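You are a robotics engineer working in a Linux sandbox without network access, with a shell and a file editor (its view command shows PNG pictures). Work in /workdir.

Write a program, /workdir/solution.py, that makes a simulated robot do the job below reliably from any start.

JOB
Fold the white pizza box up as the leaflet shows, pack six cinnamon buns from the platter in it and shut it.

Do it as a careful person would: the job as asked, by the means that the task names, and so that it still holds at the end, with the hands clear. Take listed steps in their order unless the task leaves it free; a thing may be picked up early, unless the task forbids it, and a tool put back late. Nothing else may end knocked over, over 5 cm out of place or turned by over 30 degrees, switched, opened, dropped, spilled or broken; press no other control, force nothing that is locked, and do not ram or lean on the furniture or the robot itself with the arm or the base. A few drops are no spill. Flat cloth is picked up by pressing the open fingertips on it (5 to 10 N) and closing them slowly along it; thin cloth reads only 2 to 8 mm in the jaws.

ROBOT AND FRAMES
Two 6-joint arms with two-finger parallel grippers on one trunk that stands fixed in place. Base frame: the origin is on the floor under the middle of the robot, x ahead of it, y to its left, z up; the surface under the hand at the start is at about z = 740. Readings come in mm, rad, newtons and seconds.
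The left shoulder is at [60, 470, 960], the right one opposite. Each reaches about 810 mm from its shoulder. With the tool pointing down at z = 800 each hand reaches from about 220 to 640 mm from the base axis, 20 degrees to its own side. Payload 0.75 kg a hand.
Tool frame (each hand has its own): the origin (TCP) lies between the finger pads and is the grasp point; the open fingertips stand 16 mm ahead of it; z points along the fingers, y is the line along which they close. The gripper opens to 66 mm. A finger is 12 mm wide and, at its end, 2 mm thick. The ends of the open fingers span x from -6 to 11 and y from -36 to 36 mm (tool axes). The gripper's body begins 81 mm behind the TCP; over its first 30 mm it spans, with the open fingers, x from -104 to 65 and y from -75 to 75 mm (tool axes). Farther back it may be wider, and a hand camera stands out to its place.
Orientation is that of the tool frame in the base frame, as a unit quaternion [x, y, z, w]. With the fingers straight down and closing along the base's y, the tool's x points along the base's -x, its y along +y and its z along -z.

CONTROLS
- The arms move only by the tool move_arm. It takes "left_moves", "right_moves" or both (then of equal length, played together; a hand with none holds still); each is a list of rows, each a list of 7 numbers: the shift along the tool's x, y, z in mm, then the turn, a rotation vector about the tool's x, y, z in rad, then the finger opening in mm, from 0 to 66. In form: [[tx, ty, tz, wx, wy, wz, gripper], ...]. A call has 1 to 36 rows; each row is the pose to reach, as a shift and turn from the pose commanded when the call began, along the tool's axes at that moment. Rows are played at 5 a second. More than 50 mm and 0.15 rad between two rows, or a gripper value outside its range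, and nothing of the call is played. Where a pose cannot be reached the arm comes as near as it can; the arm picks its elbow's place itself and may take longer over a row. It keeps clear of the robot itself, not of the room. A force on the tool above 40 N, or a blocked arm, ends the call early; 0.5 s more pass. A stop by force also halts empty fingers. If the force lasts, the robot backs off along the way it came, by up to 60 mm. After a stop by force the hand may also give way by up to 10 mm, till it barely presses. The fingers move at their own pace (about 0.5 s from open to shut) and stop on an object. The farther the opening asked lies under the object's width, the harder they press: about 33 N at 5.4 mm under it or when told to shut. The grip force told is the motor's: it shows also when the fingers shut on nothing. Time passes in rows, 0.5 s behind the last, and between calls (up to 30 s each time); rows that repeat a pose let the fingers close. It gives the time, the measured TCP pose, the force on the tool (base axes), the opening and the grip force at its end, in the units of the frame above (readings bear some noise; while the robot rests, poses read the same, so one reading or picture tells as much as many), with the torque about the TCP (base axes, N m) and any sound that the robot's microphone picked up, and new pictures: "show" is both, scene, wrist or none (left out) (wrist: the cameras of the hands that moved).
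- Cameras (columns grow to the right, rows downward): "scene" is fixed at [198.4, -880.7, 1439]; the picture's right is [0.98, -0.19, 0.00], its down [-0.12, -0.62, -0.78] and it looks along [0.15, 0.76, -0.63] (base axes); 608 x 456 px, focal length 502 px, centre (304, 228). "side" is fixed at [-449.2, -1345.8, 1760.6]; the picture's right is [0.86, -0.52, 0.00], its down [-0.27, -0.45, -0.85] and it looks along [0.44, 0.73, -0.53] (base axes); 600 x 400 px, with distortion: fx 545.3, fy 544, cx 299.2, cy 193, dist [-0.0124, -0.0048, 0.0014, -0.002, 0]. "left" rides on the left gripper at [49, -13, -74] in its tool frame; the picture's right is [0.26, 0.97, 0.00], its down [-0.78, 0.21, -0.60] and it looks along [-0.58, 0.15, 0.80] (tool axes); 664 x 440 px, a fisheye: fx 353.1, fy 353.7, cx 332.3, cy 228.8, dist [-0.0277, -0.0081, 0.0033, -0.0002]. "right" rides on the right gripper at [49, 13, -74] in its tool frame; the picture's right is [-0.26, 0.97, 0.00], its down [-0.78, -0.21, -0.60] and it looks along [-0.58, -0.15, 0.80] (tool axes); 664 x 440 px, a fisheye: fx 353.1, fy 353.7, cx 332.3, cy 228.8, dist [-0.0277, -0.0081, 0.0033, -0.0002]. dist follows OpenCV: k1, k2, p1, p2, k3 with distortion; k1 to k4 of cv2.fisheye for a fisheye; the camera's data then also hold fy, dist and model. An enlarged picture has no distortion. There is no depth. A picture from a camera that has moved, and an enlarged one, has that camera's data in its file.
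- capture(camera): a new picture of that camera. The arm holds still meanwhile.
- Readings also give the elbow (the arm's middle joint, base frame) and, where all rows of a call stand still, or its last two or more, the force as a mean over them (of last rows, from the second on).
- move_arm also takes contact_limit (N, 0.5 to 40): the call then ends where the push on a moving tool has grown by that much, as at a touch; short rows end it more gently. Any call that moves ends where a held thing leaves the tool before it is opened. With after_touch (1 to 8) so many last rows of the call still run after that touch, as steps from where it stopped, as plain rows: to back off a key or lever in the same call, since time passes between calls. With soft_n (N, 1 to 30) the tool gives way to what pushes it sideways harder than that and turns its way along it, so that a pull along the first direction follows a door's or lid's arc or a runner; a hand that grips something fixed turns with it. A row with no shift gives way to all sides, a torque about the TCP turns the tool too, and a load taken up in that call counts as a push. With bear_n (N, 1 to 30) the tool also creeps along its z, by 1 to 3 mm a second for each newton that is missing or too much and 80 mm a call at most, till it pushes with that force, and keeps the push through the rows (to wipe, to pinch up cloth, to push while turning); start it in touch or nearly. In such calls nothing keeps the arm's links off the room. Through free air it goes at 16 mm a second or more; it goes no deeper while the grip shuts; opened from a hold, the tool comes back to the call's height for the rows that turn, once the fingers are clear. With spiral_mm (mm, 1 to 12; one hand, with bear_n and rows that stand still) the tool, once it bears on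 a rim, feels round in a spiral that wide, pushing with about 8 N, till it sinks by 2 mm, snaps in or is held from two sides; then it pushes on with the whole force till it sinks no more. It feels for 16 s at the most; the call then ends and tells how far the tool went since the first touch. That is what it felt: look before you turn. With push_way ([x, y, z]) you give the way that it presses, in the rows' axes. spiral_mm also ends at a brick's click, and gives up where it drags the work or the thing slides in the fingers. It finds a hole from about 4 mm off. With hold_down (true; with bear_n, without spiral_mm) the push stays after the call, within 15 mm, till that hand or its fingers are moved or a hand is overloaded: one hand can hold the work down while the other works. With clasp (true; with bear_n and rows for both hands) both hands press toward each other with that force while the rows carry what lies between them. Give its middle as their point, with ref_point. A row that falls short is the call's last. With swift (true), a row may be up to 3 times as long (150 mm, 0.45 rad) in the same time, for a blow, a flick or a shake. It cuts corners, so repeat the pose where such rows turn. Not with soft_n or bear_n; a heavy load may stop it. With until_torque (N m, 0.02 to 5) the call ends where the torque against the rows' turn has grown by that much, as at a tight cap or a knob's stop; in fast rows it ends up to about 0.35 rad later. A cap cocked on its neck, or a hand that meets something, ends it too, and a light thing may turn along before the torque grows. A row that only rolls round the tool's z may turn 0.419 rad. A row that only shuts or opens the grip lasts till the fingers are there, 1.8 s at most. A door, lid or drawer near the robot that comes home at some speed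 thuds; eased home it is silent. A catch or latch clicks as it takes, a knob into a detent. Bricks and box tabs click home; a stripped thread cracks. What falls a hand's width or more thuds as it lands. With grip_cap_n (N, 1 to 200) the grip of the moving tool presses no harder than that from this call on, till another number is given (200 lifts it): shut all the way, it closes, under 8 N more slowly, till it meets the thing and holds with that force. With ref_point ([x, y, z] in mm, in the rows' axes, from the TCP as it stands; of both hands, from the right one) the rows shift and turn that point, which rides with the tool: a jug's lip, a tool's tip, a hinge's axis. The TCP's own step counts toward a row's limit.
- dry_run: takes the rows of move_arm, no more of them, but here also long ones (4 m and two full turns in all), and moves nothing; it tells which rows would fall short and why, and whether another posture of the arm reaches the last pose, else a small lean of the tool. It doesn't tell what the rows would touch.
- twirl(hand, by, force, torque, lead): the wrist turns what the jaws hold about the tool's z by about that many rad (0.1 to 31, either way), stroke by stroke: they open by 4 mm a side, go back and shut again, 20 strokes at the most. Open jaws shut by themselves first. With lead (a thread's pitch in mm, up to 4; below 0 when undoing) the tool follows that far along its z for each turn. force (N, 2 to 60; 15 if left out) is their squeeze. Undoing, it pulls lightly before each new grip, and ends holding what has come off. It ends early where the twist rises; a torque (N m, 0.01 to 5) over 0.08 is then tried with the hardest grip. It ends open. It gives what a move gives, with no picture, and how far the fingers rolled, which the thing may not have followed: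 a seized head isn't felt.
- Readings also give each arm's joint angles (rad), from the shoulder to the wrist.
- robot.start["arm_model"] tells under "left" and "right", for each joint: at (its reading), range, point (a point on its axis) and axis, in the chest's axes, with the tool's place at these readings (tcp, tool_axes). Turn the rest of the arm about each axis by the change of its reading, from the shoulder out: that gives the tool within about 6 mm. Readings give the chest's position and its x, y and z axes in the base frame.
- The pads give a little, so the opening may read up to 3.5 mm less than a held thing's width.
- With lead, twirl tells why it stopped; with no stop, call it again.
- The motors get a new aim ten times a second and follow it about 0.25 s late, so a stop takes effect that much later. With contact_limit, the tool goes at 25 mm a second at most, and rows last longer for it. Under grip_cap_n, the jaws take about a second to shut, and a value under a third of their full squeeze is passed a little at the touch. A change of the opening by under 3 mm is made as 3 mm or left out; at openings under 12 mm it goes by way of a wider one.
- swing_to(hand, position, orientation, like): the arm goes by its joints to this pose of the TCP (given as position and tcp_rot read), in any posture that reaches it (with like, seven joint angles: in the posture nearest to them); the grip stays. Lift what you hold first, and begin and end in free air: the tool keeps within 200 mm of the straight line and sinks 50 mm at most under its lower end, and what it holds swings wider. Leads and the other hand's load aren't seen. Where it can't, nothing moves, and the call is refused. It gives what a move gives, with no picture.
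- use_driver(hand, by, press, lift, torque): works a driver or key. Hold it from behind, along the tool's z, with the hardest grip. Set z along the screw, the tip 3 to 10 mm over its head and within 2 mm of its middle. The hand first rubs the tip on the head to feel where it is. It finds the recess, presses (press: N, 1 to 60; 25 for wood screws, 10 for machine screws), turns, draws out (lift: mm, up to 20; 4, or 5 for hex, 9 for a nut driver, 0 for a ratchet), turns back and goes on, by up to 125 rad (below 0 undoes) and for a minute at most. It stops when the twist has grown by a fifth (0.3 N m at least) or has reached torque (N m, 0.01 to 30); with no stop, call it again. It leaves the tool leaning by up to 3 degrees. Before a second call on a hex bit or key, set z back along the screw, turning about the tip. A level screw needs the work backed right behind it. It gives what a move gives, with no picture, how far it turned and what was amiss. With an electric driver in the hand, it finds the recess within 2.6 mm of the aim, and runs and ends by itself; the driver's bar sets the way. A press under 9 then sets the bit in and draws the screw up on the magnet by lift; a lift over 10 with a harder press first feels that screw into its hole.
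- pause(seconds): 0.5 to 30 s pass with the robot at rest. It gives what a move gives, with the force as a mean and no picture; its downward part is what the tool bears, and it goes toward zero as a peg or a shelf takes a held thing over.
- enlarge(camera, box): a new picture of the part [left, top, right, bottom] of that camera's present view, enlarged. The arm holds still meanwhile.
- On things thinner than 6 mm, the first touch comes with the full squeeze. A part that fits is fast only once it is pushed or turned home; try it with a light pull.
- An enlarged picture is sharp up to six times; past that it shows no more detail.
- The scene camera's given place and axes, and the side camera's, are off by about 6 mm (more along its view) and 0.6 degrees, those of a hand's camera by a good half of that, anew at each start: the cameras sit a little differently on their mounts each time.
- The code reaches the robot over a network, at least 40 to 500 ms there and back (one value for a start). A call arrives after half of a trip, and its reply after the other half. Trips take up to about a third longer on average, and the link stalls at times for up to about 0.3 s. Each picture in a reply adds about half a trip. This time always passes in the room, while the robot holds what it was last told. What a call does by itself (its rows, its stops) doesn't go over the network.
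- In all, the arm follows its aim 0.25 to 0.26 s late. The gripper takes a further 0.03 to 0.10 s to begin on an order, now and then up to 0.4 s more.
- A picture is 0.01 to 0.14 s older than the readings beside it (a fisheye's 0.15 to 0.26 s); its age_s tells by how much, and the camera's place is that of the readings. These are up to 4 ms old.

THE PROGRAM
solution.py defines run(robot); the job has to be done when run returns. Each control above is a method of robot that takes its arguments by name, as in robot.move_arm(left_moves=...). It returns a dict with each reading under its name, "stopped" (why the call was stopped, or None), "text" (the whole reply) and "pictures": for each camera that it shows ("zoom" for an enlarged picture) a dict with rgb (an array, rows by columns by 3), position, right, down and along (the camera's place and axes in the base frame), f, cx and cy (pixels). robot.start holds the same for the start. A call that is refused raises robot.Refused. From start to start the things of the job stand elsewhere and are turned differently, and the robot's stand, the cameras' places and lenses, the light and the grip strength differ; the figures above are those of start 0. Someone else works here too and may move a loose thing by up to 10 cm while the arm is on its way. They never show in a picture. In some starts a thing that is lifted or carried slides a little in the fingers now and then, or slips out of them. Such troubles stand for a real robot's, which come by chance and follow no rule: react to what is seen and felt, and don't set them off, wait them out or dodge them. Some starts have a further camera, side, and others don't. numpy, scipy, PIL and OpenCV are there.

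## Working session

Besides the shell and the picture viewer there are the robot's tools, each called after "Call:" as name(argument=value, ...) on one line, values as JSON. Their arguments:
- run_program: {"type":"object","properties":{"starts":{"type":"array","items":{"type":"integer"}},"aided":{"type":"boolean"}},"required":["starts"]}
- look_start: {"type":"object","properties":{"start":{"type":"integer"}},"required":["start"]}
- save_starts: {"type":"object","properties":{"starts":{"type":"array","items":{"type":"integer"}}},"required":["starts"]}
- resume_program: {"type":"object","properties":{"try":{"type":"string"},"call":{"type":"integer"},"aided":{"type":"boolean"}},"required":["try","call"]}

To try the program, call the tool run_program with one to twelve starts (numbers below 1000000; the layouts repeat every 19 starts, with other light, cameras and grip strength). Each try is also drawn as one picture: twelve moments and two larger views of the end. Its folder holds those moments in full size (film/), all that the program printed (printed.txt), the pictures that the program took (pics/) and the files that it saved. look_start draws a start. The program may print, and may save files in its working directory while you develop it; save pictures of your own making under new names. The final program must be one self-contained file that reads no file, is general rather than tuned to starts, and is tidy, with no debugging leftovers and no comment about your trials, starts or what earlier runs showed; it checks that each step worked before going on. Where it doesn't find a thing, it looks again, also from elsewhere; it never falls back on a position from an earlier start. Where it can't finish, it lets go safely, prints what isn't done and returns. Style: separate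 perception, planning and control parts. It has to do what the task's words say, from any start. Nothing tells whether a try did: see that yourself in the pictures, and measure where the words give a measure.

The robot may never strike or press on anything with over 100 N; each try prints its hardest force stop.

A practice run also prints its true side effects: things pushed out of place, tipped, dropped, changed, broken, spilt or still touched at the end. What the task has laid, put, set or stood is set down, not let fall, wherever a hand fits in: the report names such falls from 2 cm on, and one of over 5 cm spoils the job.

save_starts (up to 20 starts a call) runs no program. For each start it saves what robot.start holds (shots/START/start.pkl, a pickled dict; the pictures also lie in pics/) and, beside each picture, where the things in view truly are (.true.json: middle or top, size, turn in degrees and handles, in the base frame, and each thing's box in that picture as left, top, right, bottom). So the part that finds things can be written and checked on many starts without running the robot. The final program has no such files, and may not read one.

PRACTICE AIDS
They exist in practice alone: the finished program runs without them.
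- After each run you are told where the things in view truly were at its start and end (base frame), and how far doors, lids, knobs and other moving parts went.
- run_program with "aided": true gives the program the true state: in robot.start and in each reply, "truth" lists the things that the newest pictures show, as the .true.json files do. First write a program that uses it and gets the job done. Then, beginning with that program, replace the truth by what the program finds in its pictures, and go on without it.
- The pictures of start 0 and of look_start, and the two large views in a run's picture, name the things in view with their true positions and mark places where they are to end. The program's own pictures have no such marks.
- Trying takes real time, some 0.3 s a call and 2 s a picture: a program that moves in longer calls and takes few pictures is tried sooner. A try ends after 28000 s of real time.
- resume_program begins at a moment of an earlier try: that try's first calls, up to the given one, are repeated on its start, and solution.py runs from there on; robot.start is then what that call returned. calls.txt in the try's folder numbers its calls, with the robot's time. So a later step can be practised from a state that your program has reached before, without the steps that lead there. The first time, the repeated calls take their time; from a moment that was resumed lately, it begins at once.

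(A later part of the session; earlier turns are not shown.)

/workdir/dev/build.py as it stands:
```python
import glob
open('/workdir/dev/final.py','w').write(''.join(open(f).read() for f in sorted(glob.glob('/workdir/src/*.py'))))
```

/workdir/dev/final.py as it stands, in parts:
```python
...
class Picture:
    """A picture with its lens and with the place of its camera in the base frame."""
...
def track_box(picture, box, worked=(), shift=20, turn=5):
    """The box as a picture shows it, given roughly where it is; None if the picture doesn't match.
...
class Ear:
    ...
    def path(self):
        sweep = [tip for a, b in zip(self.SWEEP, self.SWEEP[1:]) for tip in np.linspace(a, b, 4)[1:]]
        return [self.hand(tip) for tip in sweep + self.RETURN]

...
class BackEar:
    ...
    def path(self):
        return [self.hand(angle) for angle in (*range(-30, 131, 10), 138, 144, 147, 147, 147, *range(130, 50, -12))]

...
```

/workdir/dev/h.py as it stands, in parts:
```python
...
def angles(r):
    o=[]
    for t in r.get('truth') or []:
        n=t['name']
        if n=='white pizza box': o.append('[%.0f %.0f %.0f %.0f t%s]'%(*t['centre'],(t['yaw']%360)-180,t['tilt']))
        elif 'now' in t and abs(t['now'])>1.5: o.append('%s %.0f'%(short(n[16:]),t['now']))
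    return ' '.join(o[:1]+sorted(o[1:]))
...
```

```bash
cd /workdir; cat src/e_job.py; cat dev/h.py
```

```text
# ======================================================================================
# The job
# ======================================================================================

PARKED = {"left": pose([300, 280, 1040], DOWN), "right": pose([310, -540, 1040], DOWN)}
BUN_VIEWS = ((-30, 300), (-75, 280), (-110, 330), (0, 420))     # yaws and heights; the fingers hide some of each view


class Job:
    def __init__(self, robot):
        self.robot, self.left, self.right = robot, Arm(robot, "left"), Arm(robot, "right")
        self.left.other, self.right.other = self.right, self.left
        self.box, self.frame, self.room = Box(0, 0, 0), None, None

    def steps(self):
        ears, back_ears = [Ear("right"), Ear("left")], [BackEar("right"), BackEar("left")]
        return [("find the blank", self.survey),
                ("clear the blank", self.clear_blank),
                ("fold the sides up", lambda: self.each(self.fold, SIDES, self.poses_of(*ears))),
                ("turn the front ears in", lambda: self.each(self.fold_front_ear, ears)),
                ("crease the inner wall", lambda: self.fold(ROLL)),
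                ("crease the front wall", lambda: self.fold(FRONT_WALL)),
                ("square the sides", self.square_sides),
                ("lock the front wall", self.lock_front_wall),
                ("turn the back ears in", lambda: self.each(self.fold_back_ear, back_ears)),
                ("fold the lid's wings", lambda: self.each(self.fold, WINGS)),
                ("fold the lid's flap", lambda: self.fold(FLAP)),
                ("raise the back wall", self.raise_back_wall),
                ("pack the buns", self.pack),
                ("shut the lid", self.shut)]

    def persist(self, step):
        """Do a step, and begin it anew if a hand is stopped on the way."""
        for _ in range(3):
            try:
                return step()
            except Stopped as stop:
                why = stop
                self.retire()
        raise Failed(f"a hand was stopped again and again ({why})")

    def retire(self):
        """Let go, and take both hands away from the work, the higher one first."""
        for arm in sorted((self.left, self.right), key=lambda arm: -arm.pose[2, 3]):
            with contextlib.suppress(Stopped):
                arm.grip(min(OPEN, arm.gap + 16))
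                self.park(arm)

    # ---- Looking

    def park(self, arm):
        lift_clear(arm, 200)
        arm.travel(PARKED[arm.side], OPEN)

    def stand_by(self, arm):
        lift_clear(arm)
        arm.travel(pose([300, 150, 930], rot_z(-30) @ DOWN))

    def fixed_pictures(self):
        for camera in ("scene", "side"):
            if camera in self.robot.start["pictures"]:
                yield Picture(self.robot.capture(camera=camera)["pictures"][camera])

    def survey(self):
        """Find the blank, calibrate both arms on it, and map what else stands on the table."""
        self.park(self.left)
        for attempt in range(4):
            pictures = itertools.chain(self.fixed_pictures(), [self.right.picture()])
            self.box = max((find_blank(picture, self.box) for picture in pictures), key=lambda found: found[1])[0]
            shots = {arm: [] for arm in (self.left, self.right)}
            for arm, other in ((self.right, self.left), (self.left, self.right)):
                for view in calibration_views(arm, self.box):
                    arm.travel(view, OPEN)
                    shots[arm].append(arm.capture())
                self.park(arm)
            if self.calibrate_on(shots):
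                pictures = [arm.picture(*shot) for arm in shots for shot in shots[arm]]
                self.room = Room(standing_things(pictures, self.box), self.look_for_platter())
                return
        raise Failed("the flat blank was not found")

    def calibrate_on(self, shots):
        sightings = []
        for arm in shots:
            for data, joints in shots[arm]:
                picture = arm.picture(data, joints)
                covariance = sight_blank(picture, self.box)
                if covariance is not None:
                    sightings.append((arm, joints, np.linalg.inv(self.box.frame) @ picture.place, covariance))
        if any(sum(sighting[0] is arm for sighting in sightings) < 4 for arm in shots):
            return False
        fingers = {arm: sight_fingers([data for data, _ in shots[arm]], arm.given_mount, arm.gap) for arm in shots}
        self.box, misfits = calibrate(list(shots), sightings, fingers, self.box)
        self.frame = self.box.frame
        return misfits.max() < 4

    def look_for_platter(self):
        for x, y in ((300, 130), (380, 130), (320, 240), (330, 30)):
            self.left.travel(pose([x, y, 1030], DOWN), OPEN)
            platter = find_platter(self.left.picture())
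            if platter is not None:
                return platter
        raise Failed("the platter was not found")

    def hover(self, arm, spot=(0, -20, 0), yaw=None, height=290, ahead=14):
        """Bring a hand's camera over a spot of the box."""
        yaw = (90 if arm is self.right else -60) if yaw is None else yaw
        lift_clear(arm)
        arm.travel(view_pose(arm, carry(self.box.frame, spot), rot_z(yaw) @ DOWN, height, ahead), OPEN)

    def look(self, arm, worked=()):
        """Bring the box up to date from where the hand is, or else from farther off. Returns the picture."""
        picture = arm.picture()
        found = track_box(picture, self.box, worked)
        spot = self.box.moved(0, 0, 0).corners(worked or ["base"]).mean(0) * [0.7, 0.7, 0]
        for yaw, height in ((None, 300), (0, 360), (40 if arm is self.right else -90, 340)):
            if found is None:
                self.hover(arm, spot, yaw, height)
                picture = arm.picture()
                found = (track_box(picture, self.box, worked, 40, 12)
                         or track_box(picture, find_blank(picture, self.box)[0], worked, 40, 12))
        if found is None:
            raise Failed("the box was lost from sight")
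        self.box, self.frame = found
        return picture

    # ---- Placing the box

    @contextlib.contextmanager
    def working(self, arm):
        """However a move at the box ends, the hand comes clear of it."""
        with contextlib.suppress(Stopped):
            yield
        lift_clear(arm)

    def poses_of(self, *parts):
        return [(self.right, tool) for part in parts for tool in part.key_poses()]

    def make_room(self, hands, later=()):
        """Slide the box until the hands' poses are within reach and clear of everything. True if it was moved."""
        for attempt in range(5):
            if self.room.margin(self.box, hands) > 5:
                break
            movers = [(None, DRAG)] + [(side, handle(side)) for side in ("left side", "right side")
                                       if self.box.angles[side] > 60
                                       and self.room.margin(self.box, [(self.right, handle(side))]) > -3]
            options = [(*self.room.best_place(self.box, hands, (self.right, tool), bool(side), later), side)
                       for side, tool in movers]
            goal, _, side = max(options, key=lambda option: option[1] + 3 * bool(option[2]))
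            shift = np.array([goal.x - self.box.x, goal.y - self.box.y])
            if np.linalg.norm(shift) < 4 and abs(goal.yaw - self.box.yaw) < 2:
                break
            with self.working(self.right):
                if side:
                    slide_by_side(self.right, side, self.frame, goal.frame)
                else:
                    drag(self.right, self.frame, shift)
            self.box = goal
            self.hover(self.right)
            self.look(self.right)
        if self.room.margin(self.box, hands) < -12:
            raise Failed("there is no room to work on the box")
        return attempt > 0

    # ---- Folding

    def fold(self, crease, later=()):
        """Work a crease until its flap stays up."""
        arm, folded_over, hovering = self.right, 0, False
        for _ in range(10):
            if crease.angle(self.box) > crease.goal - 3 * max(0, folded_over - 1):
                return
            if self.make_room(self.poses_of(crease), later) or not hovering:
                lift_clear(arm)
                arm.travel(self.frame @ crease.hand(7, 0, OPEN, CLEAR), OPEN)
                self.look(arm)
            pinch = Pinch(arm, self.frame, crease, self.box)
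            with self.working(arm):
                arm.travel(raised(pinch.hand(pinch.tilt, pinch.gap), 75), pinch.gap)
                pinch.run()
            self.look(arm, [crease.name])
            folded_over, hovering = folded_over + pinch.folds_over, True
        raise Failed(f"the {crease.name} would not stay up")

    def fold_front_ear(self, ear, later):
        arm = self.right
        for attempt in range(6):
            if self.box.angles[ear.name] > 74 - 2 * attempt:
                return
            self.make_room(self.poses_of(ear), later)
            self.hover(arm, ear.middle, 0, 230)
            self.look(arm)
            with self.working(arm):
                sweep_ear(arm, self.frame, ear)
            self.hover(arm, ear.middle, 0, 230)
            self.look(arm, [ear.name])
        raise Failed(f"the {ear.name} would not stay in")

    def fold_back_ear(self, ear, later):
        for _ in range(3):
            self.make_room([(self.left, ear.HOLD)] + self.poses_of(ear), later)
            self.hover(self.right, (0, -60, 0), 0)
            self.look(self.right)
            with self.working(self.left), self.working(self.right):
                hold_down(self.left, self.frame @ ear.HOLD)
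                sweep_back_ear(self.right, self.frame, ear)
            self.stand_by(self.left)
            self.box = self.box.bent({ear.name: 88.0})
            self.hover(self.right, (0, -60, 0), 0)
            self.look(self.right, [ear.name])
            if self.box.angles[ear.name] > 83:
                return
        raise Failed(f"the {ear.name} would not stay in")

    def each(self, step, parts, later=()):
        """Do a step for a pair of parts, first for the one at which there is more room."""
        first, second = sorted(parts, key=lambda part: -self.room.margin(self.box, self.poses_of(part)))
        step(first, self.poses_of(second) + list(later))
        step(second, later)

    def square_sides(self):
        for side in SIDES:
            self.make_room([(self.right, handle(side.name))])
            self.hover(self.right)
            self.look(self.right)
            with self.working(self.right):
                square_side(self.right, side.name, self.frame)
            self.box = self.box.bent({side.name: max(self.box.angles[side.name], 82)})

    def lock_front_wall(self):
        left, right = self.left, self.right
        for _ in range(4):
            self.make_room(RollOver.key_poses(left, right))
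            self.hover(right)
            self.look(right)
            clicked = False
            with self.working(left), self.working(right):
                hold_down(right, self.frame @ RollOver.HOLD, 10)
                left.travel(view_pose(left, carry(self.box.frame, [0, 110, 0]), rot_z(-70) @ DOWN, 240, 30), OPEN)
                self.look(left)
                clicked = WallLock(left, right, self.frame).run(self.box.angles["front wall"])
            self.stand_by(left)
            self.box = self.box.bent(LOCKED if clicked else RollOver.SPRUNG)
            self.hover(right, (0, 50, 0))
            self.look(right, ["front wall"])
            if self.box.angles["front wall"] > 80:
                self.box = self.box.bent(LOCKED)
                return
        raise Failed("the front wall would not lock")

    def look_at_lid(self):
        self.hover(self.right, (0, -150, 0), 0, 400)
        self.look(self.right, ["back wall"])
        return self.box.angles["back wall"] + 0.75 * self.box.angles["lid"]

    def raise_back_wall(self):
        for _ in range(3):
            self.make_room(Lid.key_poses(self.left, self.right) + [(self.left, tool) for tool in Packing.key_poses()])
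            self.hover(self.right, (0, -150, 0), 0)
            self.look(self.right)
            with self.working(self.left):
                hold_front_wall(self.left, self.frame)
                with contextlib.suppress(Stopped):
                    raise_lid(self.right, self.frame, self.box.angles["lid flap"])
                lift_clear(self.right, 260)
            self.box = self.box.bent({"back wall": 35.0, "lid": 3.0})
            if self.look_at_lid() > 20:
                return
        raise Failed("the back wall would not stay up")

    # ---- The buns

    def buns_in(self, picture):
        """The buns that a picture shows on the platter, on the card and on the table, as points under their middles."""
        found = []
        for floor in (PLATTER_TOP, TABLE + CARD / 2):
            buns = find_buns(picture, floor, picture.centre_on(floor), 280)
            on_platter = platter_holds(self.room.platter, buns)
            found += [[*bun, floor] for bun in buns[on_platter == (floor == PLATTER_TOP)]]
        return np.reshape(found, (-1, 3))

    def loose_buns(self, expected=1):
        """The buns on and about the platter, from as many views as it takes to see the expected number."""
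        loose = np.empty((0, 3))
        for yaw, height in BUN_VIEWS:
            lift_clear(self.left)
            self.left.travel(view_pose(self.left, self.room.platter[:3, 3], rot_z(yaw) @ DOWN, height, 22), OPEN)
            buns = self.buns_in(self.left.picture())
            loose = merge_buns(loose, buns[(buns[:, 2] == PLATTER_TOP) | ~self.box.is_near(buns, 0)])
            if len(loose) >= expected:
                break
        return loose

    def packed_buns(self, expected):
        """The (u, v) of the buns in the box, from as many views as it takes to see the expected number."""
        packed = np.empty((0, 2))
        for yaw, height in BUN_VIEWS:
            self.hover(self.left, (0, 0, 0), yaw, height, 24)
            buns = self.buns_in(self.look(self.left))
            buns = carry(np.linalg.inv(self.frame), buns)[:, :2]
            packed = merge_buns(packed, buns[np.all(abs(buns) < (HALF_WIDTH, HALF_DEPTH), 1)])
            if len(packed) >= expected:
                break
        return packed

    def close_in_on(self, bun, buns):
        """Bring the left hand before one of the buns and aim from there. Returns the grasp and its lean, or None."""
        yaw, lean = Packing.grasp(self.left, bun, buns[np.any(buns != bun, 1), :2])
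        lift_clear(self.left)
        self.left.travel(Packing.hand(bun, yaw, lean) @ pose([0, 0, -110]), OPEN)
        for seen in self.buns_in(self.left.picture()):
            if np.linalg.norm(seen - bun) < 22:
                return Packing.hand(seen, yaw, lean), lean
        return None

    def stray_buns(self):
        for yaw in (90, 20):
            self.hover(self.right, (0, 20, 0), yaw, 340)
            buns = self.buns_in(self.look(self.right))
            strays = buns[(buns[:, 2] < PLATTER_TOP) & self.box.is_near(buns, 60)]
            if len(strays):
                break
        return strays

    def clear_blank(self):
        """Put any bun that lies on the blank, or close to it, back on the platter."""
        arm = self.left
        for _ in range(6):
            strays = self.stray_buns()
            if not len(strays):
                return
            self.park(self.right)
            others = self.loose_buns(BUNS - len(strays))[:, :2]
            spot = Packing.free_spot(self.room.platter, others)
            aimed = self.close_in_on(strays[0], strays)
            if aimed:
                with self.working(arm):
                    move_bun(arm, aimed[0], Packing.hand(spot, *Packing.grasp(arm, spot, others, [aimed[1]])))
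            self.park(arm)
        raise Failed("the blank could not be cleared")

    def pack(self):
        arm, expected = self.left, 0
        self.park(self.right)
        with contextlib.suppress(Failed):
            self.room.set_platter(self.look_for_platter())
        for _ in range(2 * BUNS + 3):
            packed = self.packed_buns(expected)
            if len(packed) >= BUNS:
                return
            loose, expected = self.loose_buns(), len(packed) + 1
            if not len(loose):
                raise Failed(f"only {len(packed)} buns were found")
            aimed = self.close_in_on(Packing.first_bun(arm, loose), loose)
            if aimed:
                with self.working(arm):
                    move_bun(arm, aimed[0], Packing.next_place(arm, self.frame, packed, aimed[1]))
        raise Failed("the buns would not go into the box")

    # ---- Shutting

    def is_shut(self):
        self.stand_by(self.left)
        self.left.wait(3)
        self.box = self.box.bent(Lid.SHUT)
        self.hover(self.right, (0, 0, 0), 0, 400)
        self.look(self.right)
        return self.box.angles["back wall"] + self.box.angles["lid"] > 172

    def shut(self):
        for _ in range(3):
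            self.hover(self.left, (0, 30, 0), -70, 270, 24)
            self.look(self.left)
            left_frame = self.frame
            slope = self.look_at_lid()
            with self.working(self.left):
                with contextlib.suppress(Stopped):
                    Shutting(self.left, self.right, left_frame, self.frame).run(slope)
                lift_clear(self.right, 260)
            if self.is_shut():
                return
        raise Failed("the lid would not stay shut")


def run(robot):
    job = Job(robot)
    steps = job.steps()
    try:
        while steps:
            job.persist(steps[0][1])
            print("Done:", steps.pop(0)[0])
    except (Failed, robot.Refused) as why:
        print(f"Not done: {', '.join(name for name, _ in steps)}; {why}")
    job.retire()
"""dev harness: logging proxy + checkpoints around final.py"""
import sys,pickle,time,traceback,os
sys.path.insert(0,'/workdir/dev')
import final
from final import *
np.set_printoptions(suppress=True,precision=1,linewidth=170)
LOG=open('log.txt','w')
def log(*a): print(*a,file=LOG,flush=True)
def short(n): return ''.join(w[0] for w in n.split())
def angles(r):
    o=[]
    for t in r.get('truth') or []:
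        n=t['name']
        if n=='white pizza box': o.append('[%.0f %.0f %.0f %.0f t%s]'%(*t['centre'],(t['yaw']%360)-180,t['tilt']))
        elif 'now' in t and abs(t['now'])>1.5: o.append('%s %.0f'%(short(n[16:]),t['now']))
    return ' '.join(o[:1]+sorted(o[1:]))
def show(b): return None if b is None else '[%.1f %.1f %.1f] '%(b.x,b.y,b.yaw)+' '.join(sorted('%s %.0f'%(short(n),a) for n,a in b.angles.items() if abs(a)>1.5))
class Proxy:
    verbose=False
    def __init__(s,robot,n=0):
        s._r=robot;s.n=n;s.start=robot.start;s.Refused=robot.Refused;s.last=robot.start;s.known={};s.note(robot.start)
    def note(s,r):
        s.last=r; s.t=r.get('t',getattr(s,'t',0))
        for t in r.get('truth') or []:
            if t['name']=='white pizza box': s.known['box']=t
            elif 'now' in t: s.known[t['name'][16:]]=t['now']
    def truth(s):
        t=s.known['box']; return Box(t['centre'][0],t['centre'][1],t['yaw']%360-180,{h:s.known.get(h,0.) for h in HINGES})
    def __getattr__(s,k):
        f=getattr(s._r,k)
        def g(**kw):
            s.n+=1; r=f(**kw); s.note(r)
            snd=[l for l in r['text'].split('\n') if 'ound' in l or 'heard' in l]
            if k=='move_arm' and (s.verbose or r['stopped'] or snd):
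                h='left' if 'left_moves' in kw else 'right'
                log('  .',s.n,h[0],'t%.0f'%r['t'],'F%.0f,%.0f,%.0f'%tuple(r[h+'_force']),'g',r[h+'_finger_gap'],r[h+'_grasp_force'],(r['stopped'] or '')[:100],snd or '',angles(r))
            return r
        return g
def tips(A):
    T=A.pose;g=A.gap/2
    return 'h%.1f,%.1f'%tuple((T@[TIP_X,y,16,1])[2]-740 for y in (-g,g))
def st(A,tag=''):
    r=A.reading; log(tag,A.side[0],'t%.0f'%r['t'],'e%.0f,%.0f,%.0f'%tuple(A.pose[:3,3]-A.goal[:3,3]),'F%.0f,%.0f,%.0f'%tuple(r[A.side+'_force']),'g',A.gap,r[A.side+'_grasp_force'],angles(r))
SC={}
def zoom(robot,X,half=110,cam='scene'):
    if cam not in SC: SC[cam]=robot.capture(camera=cam)['pictures'][cam]
    p=SC[cam]
    d=np.array(X)-p['position']; z=d@p['along']; q=np.array([p['f']*(d@p['right'])/z+p['cx'],p['f']*(d@p['down'])/z+p['cy']]); w=half*p['f']/z
    H,W=p['rgb'].shape[:2]; q=np.clip(q,[w,w*.75],[W-w,H-w*.75])
    r=robot.enlarge(camera=cam,box=[int(q[0]-w),int(q[1]-w*.75),int(q[0]+w),int(q[1]+w*.75)]); log('   zoom',angles(r)); return r
class P(pickle.Pickler):
    def persistent_id(s,o): return 'robot' if isinstance(o,Proxy) else None
def stages(robot,init,L,stop=None):
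    t=robot.start.get('t',0); robot=Proxy(robot)
    key=lambda r:'/workdir/dev/ck/%.1f_%.1f_%.1f.pkl'%(r['t'],r['right_position'][0],r['left_position'][0])
    if t>0.5:
        import glob; num=lambda f:np.array(f.split('/')[-1][:-4].split('_'),float); f=min(glob.glob('/workdir/dev/ck/*_*.pkl'),key=lambda f:abs(num(f)-num(key(robot.start)))@[3,1,1])
        u=pickle.Unpickler(open(f,'rb')); u.persistent_load=lambda _:robot
        J,robot.n,robot.known,last=u.load(); i=[n for n,_ in L].index(last)+1
    else: J=init(robot); i=0
    for name,f in L[i:]:
        log('==',name); t0=time.time()
        try: f(J)
        except Exception:
            log(''.join(traceback.format_exc().splitlines(True)[-7:])); zoom(robot,robot.truth().frame[:3,3],220); return
        r=robot.pause(seconds=0.5)
        P(open(key(r),'wb')).dump((J,robot.n,robot.known,name)); log('CKPT',name,'call',robot.n,'t%.0f'%r['t'],'real %.0f'%(time.time()-t0),angles(r))
        if name==stop: break
def spy():
    """log what the job sees beside the truth"""
    def wrap(cls,name,after=None,before=None):
        f=getattr(cls,name)
        def g(*a,**k):
            if before: before(*a,**k)
            r=f(*a,**k)
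            if after: after(r,*a,**k)
            return r
        setattr(cls,name,g)
    def looked(r,J,arm,*a,**k):
        T=J.robot.truth(); b=J.box; seen={t['name'][16:] for t in J.robot.last.get('truth') or []}
        d=' '.join('%s %.0f/%.0f'%(short(n),b.angles[n],T.angles[n]) for n in HINGES if n in seen and (abs(b.angles[n]-T.angles[n])>3.5 or (a and n in a[0])))
        if not a and max(abs(b.x-T.x),abs(b.y-T.y))<6 and all(abs(b.angles[n]-T.angles[n])<7 for n in HINGES if n in seen): return
        log('look',J.robot.n,arm.side[0],'t%.0f'%J.robot.t,'[%.0f %.0f %.0f] d%.0f,%.0f,%.0f'%(T.x,T.y,T.yaw,b.x-T.x,b.y-T.y,b.yaw-T.yaw),'z%.1f a%.1f,%.1f'%(J.frame[2,3]-740,*np.degrees(J.frame[2,:2])),d)
        if hasattr(final,'_last'): pickle.dump(final._last+(T,),open('look%03d.pkl'%J.robot.n,'wb'))
    wrap(Job,'look',looked)
    def tb(r,picture,box,*a):
        final._last=(picture.data,picture.place,picture.fingers,box,a)
        if r is None: log('   LOST'); pickle.dump(final._last+(None,),open('lost%d.pkl'%(time.time()%1e5),'wb'))
    wrap(final,'track_box',tb)
    def pic(r,s,data,place=None,fingers=()): s.data=data; s.fingers=fingers
    wrap(Picture,'__init__',pic)
    wrap(final,'drag',before=lambda arm,f,sh:log('drag',sh))
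    wrap(final,'slide_by_side',before=lambda arm,side,f,g:log('slide',side,g[:2,3],'%.0f'%np.degrees(np.arctan2(g[1,0],g[0,0]))))
    wrap(final,'touch_down',lambda r,arm,*a,**k:log('   down','e%.1f,%.1f,%.1f'%tuple(arm.pose[:3,3]-arm.goal[:3,3]),'F%.0f'%arm.reading[arm.side+'_force'][2],tips(arm)))
    wrap(Pinch,'let_go',before=lambda s:log('   top tilt %.0f g %.0f'%(s.tilt,s.arm.gap),' '.join('%s %.0f'%(short(n),s.arm.robot.known.get(n,-99)) for n in [s.crease.name])))
    rh=Arm.rest_here
    def rest(s):
        if hasattr(s,'aim') and s.error()>8: log('   rezero',s.side[0],'%.0f,%.0f,%.0f'%tuple(s.pose[:3,3]-s.goal[:3,3]))
        rh(s)
    Arm.rest_here=rest
    pl=Arm.play
    def play(s,poses,grips=None,push=(0,0,0),**k):
        pl(s,poses,grips,push,**k)
        if np.shape(push)==(7,3): st(s,'   pressed')
    Arm.play=play
    def tbuns(J): return np.reshape([t['centre']+[t['tilt']] for t in J.robot.last.get('truth') or [] if t['name']=='cinnamon bun'],(-1,4))
    def buns(r,J,picture):
        T=tbuns(J); o=[]
        for b in r:
            d=T[:,:2]-b[:2]; k=np.linalg.norm(d,axis=1).argmin() if len(T) else None
            o.append('?%.0f,%.0f'%tuple(b[:2]) if k is None or np.linalg.norm(d[k])>20 else '%.0f,%.0f'%tuple(-d[k]))
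        o=['%d/%d'%(len(r),len(T))]+[x for x in o if x[0]=='?' or np.hypot(*map(float,x.split(',')))>8]+['TILT%.0f,%.0f,%.0f,t%.0f'%tuple(t) for t in T if t[3]>5]
        if len(o)>1: log('  buns',J.robot.n,'t%.0f'%J.robot.t,*o)
        pickle.dump((picture.data,picture.place,picture.fingers,T),open('buns%03d.pkl'%J.robot.n,'wb'))
    wrap(Job,'buns_in',buns)
    wrap(final,'move_bun',lambda r,arm,*a:st(arm,'  moved %s'%r))
    wrap(final,'holds_bun',lambda r,arm:st(arm,'  grip'))
    wrap(Job,'packed_buns',lambda r,*a:log('packed',*['%.0f,%.0f'%tuple(b) for b in r]))
    wrap(Job,'retire',before=lambda J:log('RETIRE'))
    for cls,names in ((WallLock,('stand_up','square_sides','roll','seat')),(Shutting,('swing_over','bend_flap','tuck','press_home'))):
        for n in names: wrap(cls,n,lambda r,s,*a,n=n:st(s.left,'  %s %s'%(n,r)))
    wrap(final,'raise_lid',lambda r,arm,*a:st(arm,'  raised'))
    wrap(final,'calibrate',lambda r,arms,*a:log('cal',show(r[0]),r[1],*[np.degrees(A.offsets) for A in arms]))

NAMES='survey clear sides ears roll fw square lock bears wings flap lid pack shut'.split()
def whole(robot,stop=None,pre={}):
    def one(J,k):
        if NAMES[k] in pre: pre[NAMES[k]](J)
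        J.persist(J.steps()[k][1])
    stages(robot,Job,[(n,lambda J,k=k:one(J,k)) for k,n in enumerate(NAMES)]+[('end',Job.retire)],stop)
```

```bash
cd /workdir; cp /tmp/b_1.py src/b_perception.py; python3 dev/build.py; cat dev/S dev/G; dev/G 78_0 shut 60; dev/G 78_8 shut 60; dev/G 77_12 shut 40
```

```text
#!/usr/bin/env python3
import sys,glob,re
runs=sorted(glob.glob('/workdir/runs/%03d_*'%int(sys.argv[1] if sys.argv[1:] else sorted(glob.glob('/workdir/runs/*'))[-1][14:17])))
for d in runs:
    L=open(d+'/log.txt').read().split('\n'); o=[]; n=0; ev=[]
    for l in L:
        if l.startswith('look') or l.startswith('  moved'): n+=1
        if l.startswith('  .'):
            w=l.split(); ev.append(w[1]+w[2]+':'+('click' if 'click' in l else 'left' if 'left the tool' in l else 'thud' if 'thud' in l else w[4] if 'force' in l else ' '.join(w[8:12])))
        if 'LOST' in l or 'RETIRE' in l or 'TILT' in l or 'rezero' in l: ev.append(l.strip()[:28])
        if l.startswith('CKPT'): w=l.split(); o.append('%s@%s(%d%s)'%(w[1],w[3],n,''.join(' '+e for e in ev))); n=0; ev=[]; last=l
        if re.match(r'\S*(Failed|Error|Stopped|Refused)',l): o.append('\n   !! (%d) %s %s'%(n,' '.join(ev),l[:200]))
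    print(d[14:],*o,'\n   ',[l for l in L if l][-1][:170])
#!/bin/bash
# dev/G RUN_START STAGE [tail]: the log of one stage
d=$(ls -d /workdir/runs/$(printf %03d ${1%_*})_start${1#*_})
awk -v s="== $2" '$0==s{p=1;next} /^== /{p=0} p' $d/log.txt | sed -E 's/fw (89|90) //; s/iw 9[0-9] //; s/[lr]fe (89|90) //g; s/ wt 8[0-9]( |$)/ /; s/[lr]s (89|90) ?//g; s/wt [89][0-9]\/8[0-9]//; s/iw [89][0-9]\/9[0-9]//; s/ 741 / /; s/ t0\]/]/; s/ z-?0\.[0-9] a-?0\.[0-9],-?0\.[0-9]//' | grep -v '^ *[~^]*$' | grep -v '^  File\|^    [a-z]' | tail -n ${3:-60} | cut -c1-${4:-140}
look 1071 r t1829 [322 -102 -3] d4,5,1 
  swing_over None l t1837 e1,-1,-2 F-2,5,20 g 0.0 5.4 [322 -102 -3] lbe 82 
  bend_flap -85.09650481758281 l t1856 e2,1,2 F-5,9,5 g 0.0 5.3 [324 -98 -2] bw 91 l 54 lbe 100 lf 91 rbe 100 
  tuck False l t1872 e2,0,1 F5,-6,-6 g 0.0 5.3 [330 -94 -3] bw 86 l 65 lbe 89 lf 51 rbe 89 
look 1100 r t1886 [329 -91 -3] d3,8,0 fw 93/90 l 93/35 lf 86/50
CKPT shut call 1101 t1888 real 98 [329 -91 -3] l 35 lf 50 rlw 87 
look 1126 l t2054 [328 -84 2] d3,-11,-0  rs 83/89 ls 94/89
look 1129 r t2059 [328 -84 2] d-1,3,-0  rs 85/89
  swing_over None l t2068 e-0,1,-5 F-1,1,19 g 0.0 18.6 [328 -84 2] lbe 83 
  bend_flap -88.24548481943292 l t2088 e1,4,-2 F-6,14,7 g 0.0 19.1 [331 -83 1] bw 85 l 69 lbe 89 lf 87 rbe 89 
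  tuck False l t2104 e1,-0,0 F5,-7,-6 g 0.0 19.7 [331 -80 0] bw 88 l 70 lbe 89 lf 79 rbe 89 
look 1158 r t2120 [331 -79 0] d-2,5,0  l 93/41 lf 86/79 rlw 89/94
CKPT shut call 1159 t2122 real 108 [331 -79 0] l 41 lf 79 rlw 94 
look 1004 r t1792 [314 -105 0] d3,-3,-0   rlw 88/94
  swing_over None l t1799 e-0,0,-2 F-3,3,24 g 0.0 0.2 [314 -105 0] lbe 87 rbe 86 
  bend_flap -88.346178882491 l t1819 e1,2,-3 F-4,10,5 g 0.0 0.1 [314 -106 0] bw 88 l 62 lbe 90 lf 74 rbe 90 
  tuck True l t1827 e1,1,-1 F5,-7,-6 g 0.0 0.1 [315 -106 1] bw 87 l 84 lbe 89 lf 92 rbe 89 
  press_home None l t1836 e-0,1,-1 F5,-7,-8 g 0.0 0.2 [315 -106 1] l 93 lf 87 llw 88 
CKPT shut call 1034 t1852 real 91 [315 -106 1] l 93 lf 87 rlw 94 
```

```bash
cd /workdir; dev/S 078; ls runs/078_start0 | head -30; ls runs/078_start0/film
```

```text
078_start0 survey@38(0) clear@45(0) sides@228(12 LOST 108r:left 132r:left 199r:left 222r:left rezero r 3,3,8) ears@277(3) roll@344(5 rezero r -0,5,6) fw@363(2) square@389(3) lock@667(4 rezero l 4,-5,12 450l:left 458l:left 463l:left 471l:left 482l:left 483r:left 484l:left rezero l -4,-4,19 rezero r -6,6,-2 596l:left 604l:left 612l:left 616l:left 620l:left 626l:left 655l:click rezero l -2,-8,20) bears@734(3) wings@853(11 rezero r -11,2,-16 rezero r -12,1,-16 rezero r -6,3,-6 rezero r -8,2,-10) flap@886(3) lid@924(1 rezero r -1,2,8 rezero r -0,-3,10) pack@1065(6) shut@1101(2) end@1108(0 RETIRE) 
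    CKPT end call 1108 t1900 real 8 [329 -91 741 -3 t0] fw 90 iw 92 l 35 lf 50 llw 86 rfe 90 wt 87
078_start3 survey@38(0) clear@70(1) sides@222(10 LOST 128r:F1,-2,2 139r:left 205r:left 215r:left 217r:left) ears@261(2 LOST) roll@325(5) fw@344(2) square@370(3) lock@671(8 rezero l 3,-4,10 458l:left 465l:left rezero r 6,-3,6 501r:F0,1,2 rezero r 2,1,12 rezero l -5,-4,17 585l:left 605l:left 606r:left 608l:left 616l:left 635r:F0,-1,1 652l:click rezero r 5,3,9 rezero l -3,-6,19 LOST LOST LOST) bears@729(7) wings@846(10 841r:left) flap@880(2) 
   !! (1) rezero l 2,-3,10 rezero r -3,-2,11 LOST LOST LOST LOST LOST LOST LOST final.Failed: the box was lost from sight 
       zoom [322 -33 741 1 t0] fw 90 iw 99 lbe 83 lfe 90 ls 89 rfe 90 rs 89 wt 81
078_start8 survey@38(0) clear@45(0) sides@214(12 114r:left 115r:left rezero r 4,1,11 127r:F1,-1,6 208r:left rezero r 2,-1,8) ears@272(4 LOST LOST LOST LOST LOST LOST LOST) roll@339(5) fw@357(2) square@374(2) lock@730(6 rezero l 3,-4,10 437l:left 440l:left 460l:left rezero l -3,-7,21 558l:left 570l:left 575l:left 579l:left 590l:left 607l:F4,-20,0 rezero r 2,3,15 rezero l 1,-1,11 674l:left 681l:left 690l:left 712l:click rezero l -3,-6,21 LOST LOST LOST) bears@788(3) wings@921(10 834r:F-0,-1,6 916r:left) flap@953(2) lid@983(1 rezero l 3,-4,11) pack@1123(6) shut@1159(3) end@1166(0 RETIRE) 
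    CKPT end call 1166 t2134 real 8 [331 -79 741 0 t0] fw 90 iw 91 l 41 lf 79 lfe 90 rfe 90 wt 88
buns041.pkl
buns044.pkl
buns1002.pkl
buns1017.pkl
buns1020.pkl
buns1023.pkl
buns1041.pkl
buns1044.pkl
buns1047.pkl
buns1064.pkl
buns931.pkl
buns934.pkl
buns937.pkl
buns952.pkl
buns955.pkl
buns958.pkl
buns974.pkl
buns977.pkl
buns980.pkl
buns996.pkl
buns999.pkl
calls.txt
film
film.png
log.txt
look069.pkl
look084.pkl
look101.pkl
look1071.pkl
look1100.pkl
00_0s.png
01_47s.png
02_99s.png
03_186s.png
04_298s.png
05_457s.png
06_663s.png
07_822s.png
08_1015s.png
09_1316s.png
10_1623s.png
11_1900s.png
```

```bash
cd /workdir; cat dev/t_look.py dev/v.py dev/ed.py; ls runs/078_start0/*.pkl runs/078_start8/l*.pkl runs/078_start3/l*.pkl runs/077_start12/l*.pkl | grep -v buns | tr '\n' ' '; ls runs/077_start12/pics | tail -5
```

```text
"""regression on saved looks: python3 dev/t_look.py [run prefixes]"""
import os; os.environ['OMP_NUM_THREADS']=os.environ['OPENBLAS_NUM_THREADS']='1'
import sys,pickle,glob,time; sys.path.insert(0,'/workdir/dev')
from final import *
from multiprocessing import Pool
cv2.setNumThreads(1)
short=lambda n:''.join(w[0] for w in n.split())
def items(pre):
    for d in sorted(d for p in pre for d in glob.glob('/workdir/runs/%s*'%p)):
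        fs=sorted(glob.glob(d+'/lo[os]*.pkl'),key=os.path.getmtime); last=None
        looks=sorted(glob.glob(d+'/look*.pkl'))
        for f in fs: yield d[14:].replace('_start','_'),f
def one(it):
    tag,f=it; data,place,fingers,box,a,T=pickle.load(open(f,'rb'))
    if T is None:
        best=None
        for g in glob.glob(os.path.dirname(f)+'/look*.pkl'):
            x=pickle.load(open(g,'rb')); s=sum(abs(x[3].angles[k]-box.angles[k]) for k in HINGES)
            if best is None or s<best[0]: best=(s,x[5])
        T=best[1] if best and best[0]<1e-6 else None
    if len(a)>1: return None
    p=Picture(data,place,fingers); t=time.time(); r=track_box(p,box,*a); t=time.time()-t
    return tag,os.path.basename(f)[2:-4].replace('ok',''),r and r[0],T,a[0] if a else (),t,'R' if p.pixels(carry(place,[[0,0,100]]))[0,0]<0 else '',r and r[1]
if __name__=='__main__':
    with Pool(2) as P: R=[r for r in P.map(one,list(items(sys.argv[1:] or ['078']))) if r]
    bad=0; errs=[]
    for tag in sorted({r[0] for r in R}):
        rs=[r for r in R if r[0]==tag]; D=np.array([[r[2].x-r[3].x,r[2].y-r[3].y] for r in rs if r[2] and r[3]]); med=np.median(D,0) if len(D) else 0; o=[]
        for _,n,b,T,w,t,_,F in rs:
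            if b is None: o.append(n+':LOST'); continue
            if T is None: o.append(n+':ok?[%.0f %.0f]'%(b.x,b.y)); continue
            d=np.array([b.x-T.x,b.y-T.y])-med; e=['d%.0f,%.0f'%tuple(d)] if np.linalg.norm(d)>4.5 else []
            ang=lambda B,k:B.angles[k]+(B.angles['wall top'] if k=='inner wall' else 0)
            e+=['%s %.0f/%.0f'%(short(k),ang(b,k),ang(T,k)) for k in w if abs(ang(b,k)-ang(T,k))>5]; errs+=[ang(b,k)-ang(T,k) for k in w]
            if e: o.append(n+':'+' '.join(e))
        bad+=len(o)
        if o: print(tag,len(rs),' | '.join(o))
    print('bad',bad,'of',len(R),'median angle err %.1f'%np.median(np.abs(errs)),'time %.1f'%np.mean([r[5] for r in R]))
"""replay saved looks: python3 dev/v.py RUN n n n  -> /tmp/m.png (fit green/red, truth blue)"""
import sys,pickle,glob,time; sys.path.insert(0,'/workdir/dev')
from final import *
from PIL import Image
short=lambda n:''.join(w[0] for w in n.split())
def replay(f,draw=True):
    data,place,fingers,box,a,T=pickle.load(open(f,'rb')); a=tuple([list(x[0])[:1] if len(x) and isinstance(x[0],dict) else x for x in a[:1]])+a[1:]; p=Picture(data,place,fingers); t=time.time(); r=track_box(p,box,*a); t=time.time()-t
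    b=r[0] if r else box; T=T or box
    txt='%s %.1fs %s d%.0f,%.0f,%.0f z%.1f '%(f[-7:-4],t,'' if r else 'LOST',b.x-T.x,b.y-T.y,b.yaw-T.yaw,r[1][2,3]-740 if r else 0)+' '.join('%s %.0f/%.0f'%(short(n),b.angles[n],T.angles[n]) for n in HINGES if abs(b.angles[n]-T.angles[n])>3.5)
    if not draw: return txt,None
    if r: p.place=b.frame@np.linalg.inv(r[1])@place
    E=Edges(p,b); ag=E.agreement(); im=np.ascontiguousarray(data['rgb']).copy()
    for q,g in zip(E.pixels,ag): cv2.circle(im,(int(q[0]*16),int(q[1]*16)),22,(0,200,0) if g else (255,0,0),-1,cv2.LINE_AA,4)
    return txt+' n%d %.2f'%(len(ag),ag.mean()),im
if __name__=='__main__':
    run=glob.glob('/workdir/runs/%s*'%sys.argv[1])[0]
    if len(sys.argv)==2:
        for f in sorted(glob.glob(run+'/look*.pkl')): print(replay(f,False)[0])
        sys.exit()
    ims=[]
    for n in sys.argv[2:]:
        txt,im=replay(glob.glob(run+'/lo*%s.pkl'%n.zfill(3))[0]); print(txt); ims.append(im)
    if len(ims)%2 and len(ims)>1: ims.append(ims[0]*0)
    Image.fromarray(np.vstack([np.hstack(ims[i:i+2]) for i in range(0,len(ims),2)])).save('/tmp/m.png')
def sub(p,*pairs):
    p='/workdir/'+p; s=open(p).read()
    for a,b in pairs:
        assert s.count(a)==1,(p,a,s.count(a)); s=s.replace(a,b)
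    open(p,'w').write(s)
def between(p,a,b,new):
    p='/workdir/'+p; s=open(p).read(); i=s.index(a); j=s.index(b,i) if b else len(s)
    open(p,'w').write(s[:i]+new+s[j:])
runs/077_start12/look1004.pkl runs/078_start0/look069.pkl runs/078_start0/look084.pkl runs/078_start0/look101.pkl runs/078_start0/look1071.pkl runs/078_start0/look1100.pkl runs/078_start0/look113.pkl runs/078_start0/look137.pkl runs/078_start0/look146.pkl runs/078_start0/look149.pkl runs/078_start0/look164.pkl runs/078_start0/look179.pkl runs/078_start0/look192.pkl runs/078_start0/look203.pkl runs/078_start0/look227.pkl runs/078_start0/look242.pkl runs/078_start0/look255.pkl runs/078_start0/look276.pkl runs/078_start0/look295.pkl runs/078_start0/look310.pkl runs/078_start0/look323.pkl runs/078_start0/look333.pkl runs/078_start0/look343.pkl runs/078_start0/look347.pkl runs/078_start0/look362.pkl runs/078_start0/look366.pkl runs/078_start0/look380.pkl runs/078_start0/look383.pkl runs/078_start0/look398.pkl runs/078_start0/look401.pkl runs/078_start0/look540.pkl runs/078_start0/look666.pkl runs/078_start0/look692.pkl runs/078_start0/look717.pkl runs/078_start0/look733.pkl runs/078_start0/look743.pkl runs/078_start0/look746.pkl runs/078_start0/look761.pkl runs/078_start0/look776.pkl runs/078_start0/look786.pkl runs/078_start0/look789.pkl runs/078_start0/look804.pkl runs/078_start0/look818.pkl runs/078_start0/look832.pkl runs/078_start0/look842.pkl runs/078_start0/look852.pkl runs/078_start0/look856.pkl runs/078_start0/look871.pkl runs/078_start0/look885.pkl runs/078_start0/look923.pkl runs/078_start0/lost50978.pkl runs/078_start3/look088.pkl runs/078_start3/look103.pkl runs/078_start3/look120.pkl runs/078_start3/look131.pkl runs/078_start3/look143.pkl runs/078_start3/look170.pkl runs/078_start3/look185.pkl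 runs/078_start3/look198.pkl runs/078_start3/look209.pkl runs/078_start3/look221.pkl runs/078_start3/look238.pkl runs/078_start3/look260.pkl runs/078_start3/look279.pkl runs/078_start3/look294.pkl runs/078_start3/look307.pkl runs/078_start3/look317.pkl runs/078_start3/look324.pkl runs/078_start3/look328.pkl runs/078_start3/look343.pkl runs/078_start3/look347.pkl runs/078_start3/look361.pkl runs/078_start3/look364.pkl runs/078_start3/look379.pkl runs/078_start3/look388.pkl runs/078_start3/look397.pkl runs/078_start3/look406.pkl runs/078_start3/look409.pkl runs/078_start3/look415.pkl runs/078_start3/look538.pkl runs/078_start3/look670.pkl runs/078_start3/look674.pkl runs/078_start3/look687.pkl runs/078_start3/look696.pkl runs/078_start3/look699.pkl runs/078_start3/look712.pkl runs/078_start3/look715.pkl runs/078_start3/look728.pkl runs/078_start3/look732.pkl runs/078_start3/look745.pkl runs/078_start3/look759.pkl runs/078_start3/look774.pkl runs/078_start3/look784.pkl runs/078_start3/look793.pkl runs/078_start3/look810.pkl runs/078_start3/look824.pkl runs/078_start3/look834.pkl runs/078_start3/look845.pkl runs/078_start3/look864.pkl runs/078_start3/look879.pkl runs/078_start3/look889.pkl runs/078_start3/lost50982.pkl runs/078_start3/lost51223.pkl runs/078_start3/lost52098.pkl runs/078_start3/lost52101.pkl runs/078_start3/lost52104.pkl runs/078_start3/lost52661.pkl runs/078_start3/lost52668.pkl runs/078_start3/lost52671.pkl runs/078_start3/lost52681.pkl runs/078_start3/lost52685.pkl runs/078_start3/lost52695.pkl runs/078_start3/lost52698.pkl runs/078_start8/look069.pkl runs/078_start8/look084.pkl runs/078_start8/look097.pkl runs/078_start8/look107.pkl runs/078_start8/look1126.pkl runs/078_start8/look1129.pkl runs/078_start8/look1158.pkl runs/078_start8/look119.pkl runs/078_start8/look130.pkl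 runs/078_start8/look155.pkl runs/078_start8/look170.pkl runs/078_start8/look183.pkl runs/078_start8/look193.pkl runs/078_start8/look201.pkl runs/078_start8/look213.pkl runs/078_start8/look234.pkl runs/078_start8/look245.pkl runs/078_start8/look259.pkl runs/078_start8/look271.pkl runs/078_start8/look290.pkl runs/078_start8/look305.pkl runs/078_start8/look318.pkl runs/078_start8/look328.pkl runs/078_start8/look338.pkl runs/078_start8/look342.pkl runs/078_start8/look356.pkl runs/078_start8/look360.pkl runs/078_start8/look368.pkl runs/078_start8/look383.pkl runs/078_start8/look386.pkl runs/078_start8/look392.pkl runs/078_start8/look516.pkl runs/078_start8/look616.pkl runs/078_start8/look729.pkl runs/078_start8/look755.pkl runs/078_start8/look771.pkl runs/078_start8/look787.pkl runs/078_start8/look801.pkl runs/078_start8/look816.pkl runs/078_start8/look825.pkl runs/078_start8/look837.pkl runs/078_start8/look847.pkl runs/078_start8/look871.pkl runs/078_start8/look886.pkl runs/078_start8/look901.pkl runs/078_start8/look911.pkl runs/078_start8/look920.pkl runs/078_start8/look938.pkl runs/078_start8/look952.pkl runs/078_start8/look982.pkl runs/078_start8/lost51287.pkl runs/078_start8/lost51294.pkl runs/078_start8/lost51296.pkl runs/078_start8/lost51304.pkl runs/078_start8/lost51306.pkl runs/078_start8/lost51313.pkl runs/078_start8/lost51371.pkl runs/078_start8/lost52489.pkl runs/078_start8/lost52493.pkl runs/078_start8/lost52495.pkl 984_left.png
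987_left.json
987_left.png
990_left.json
990_left.png
```

```bash
cd /workdir; cat > /tmp/t1.py <<'E'
import sys,pickle,glob,time; sys.path.insert(0,'/workdir/dev')
from final import *
for f in ['078_start0/look1100','078_start8/look1158','078_start8/look1126']:
    data,place,fingers,box,a,T=pickle.load(open('/workdir/runs/'+f+'.pkl','rb'))
    for w in ([],['lid']):
        r=track_box(Picture(data,place,fingers),box,w); b=r and r[0]
        print(f,w,b and 'd%.0f,%.0f bw %.0f/%.0f l %.0f/%.0f lf %.0f/%.0f'%(b.x-T.x,b.y-T.y,*[B.angles[k] for k in('back wall','lid','lid flap') for B in (b,T)]))
E
python3 /tmp/t1.py; python3 dev/v.py 078_start8 1126 1158; ls runs/077_start12/pics | sort -n | tail -4
```

```text
078_start0/look1100 [] d3,4 bw 95/86 l 93/35 lf 86/50
078_start0/look1100 ['lid'] d3,4 bw 89/86 l 89/35 lf 86/50
078_start8/look1158 [] None
078_start8/look1158 ['lid'] None
078_start8/look1126 [] d-3,3 bw 30/27 l 2/13 lf 45/45
078_start8/look1126 ['lid'] d-3,3 bw 29/27 l 3/13 lf 45/45
126 0.7s  d-3,3,-1 z0.1 wt 84/88 l 2/13 n156 0.73
158 0.7s LOST d-4,-2,2 z0.0 wt 84/88 l 93/41 lf 86/79 rs 85/89 rlw 89/94 rbe 83/89 lbe 84/89 n82 0.22
1091_right.json
1091_right.png
1121_right.json
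1121_right.png
```

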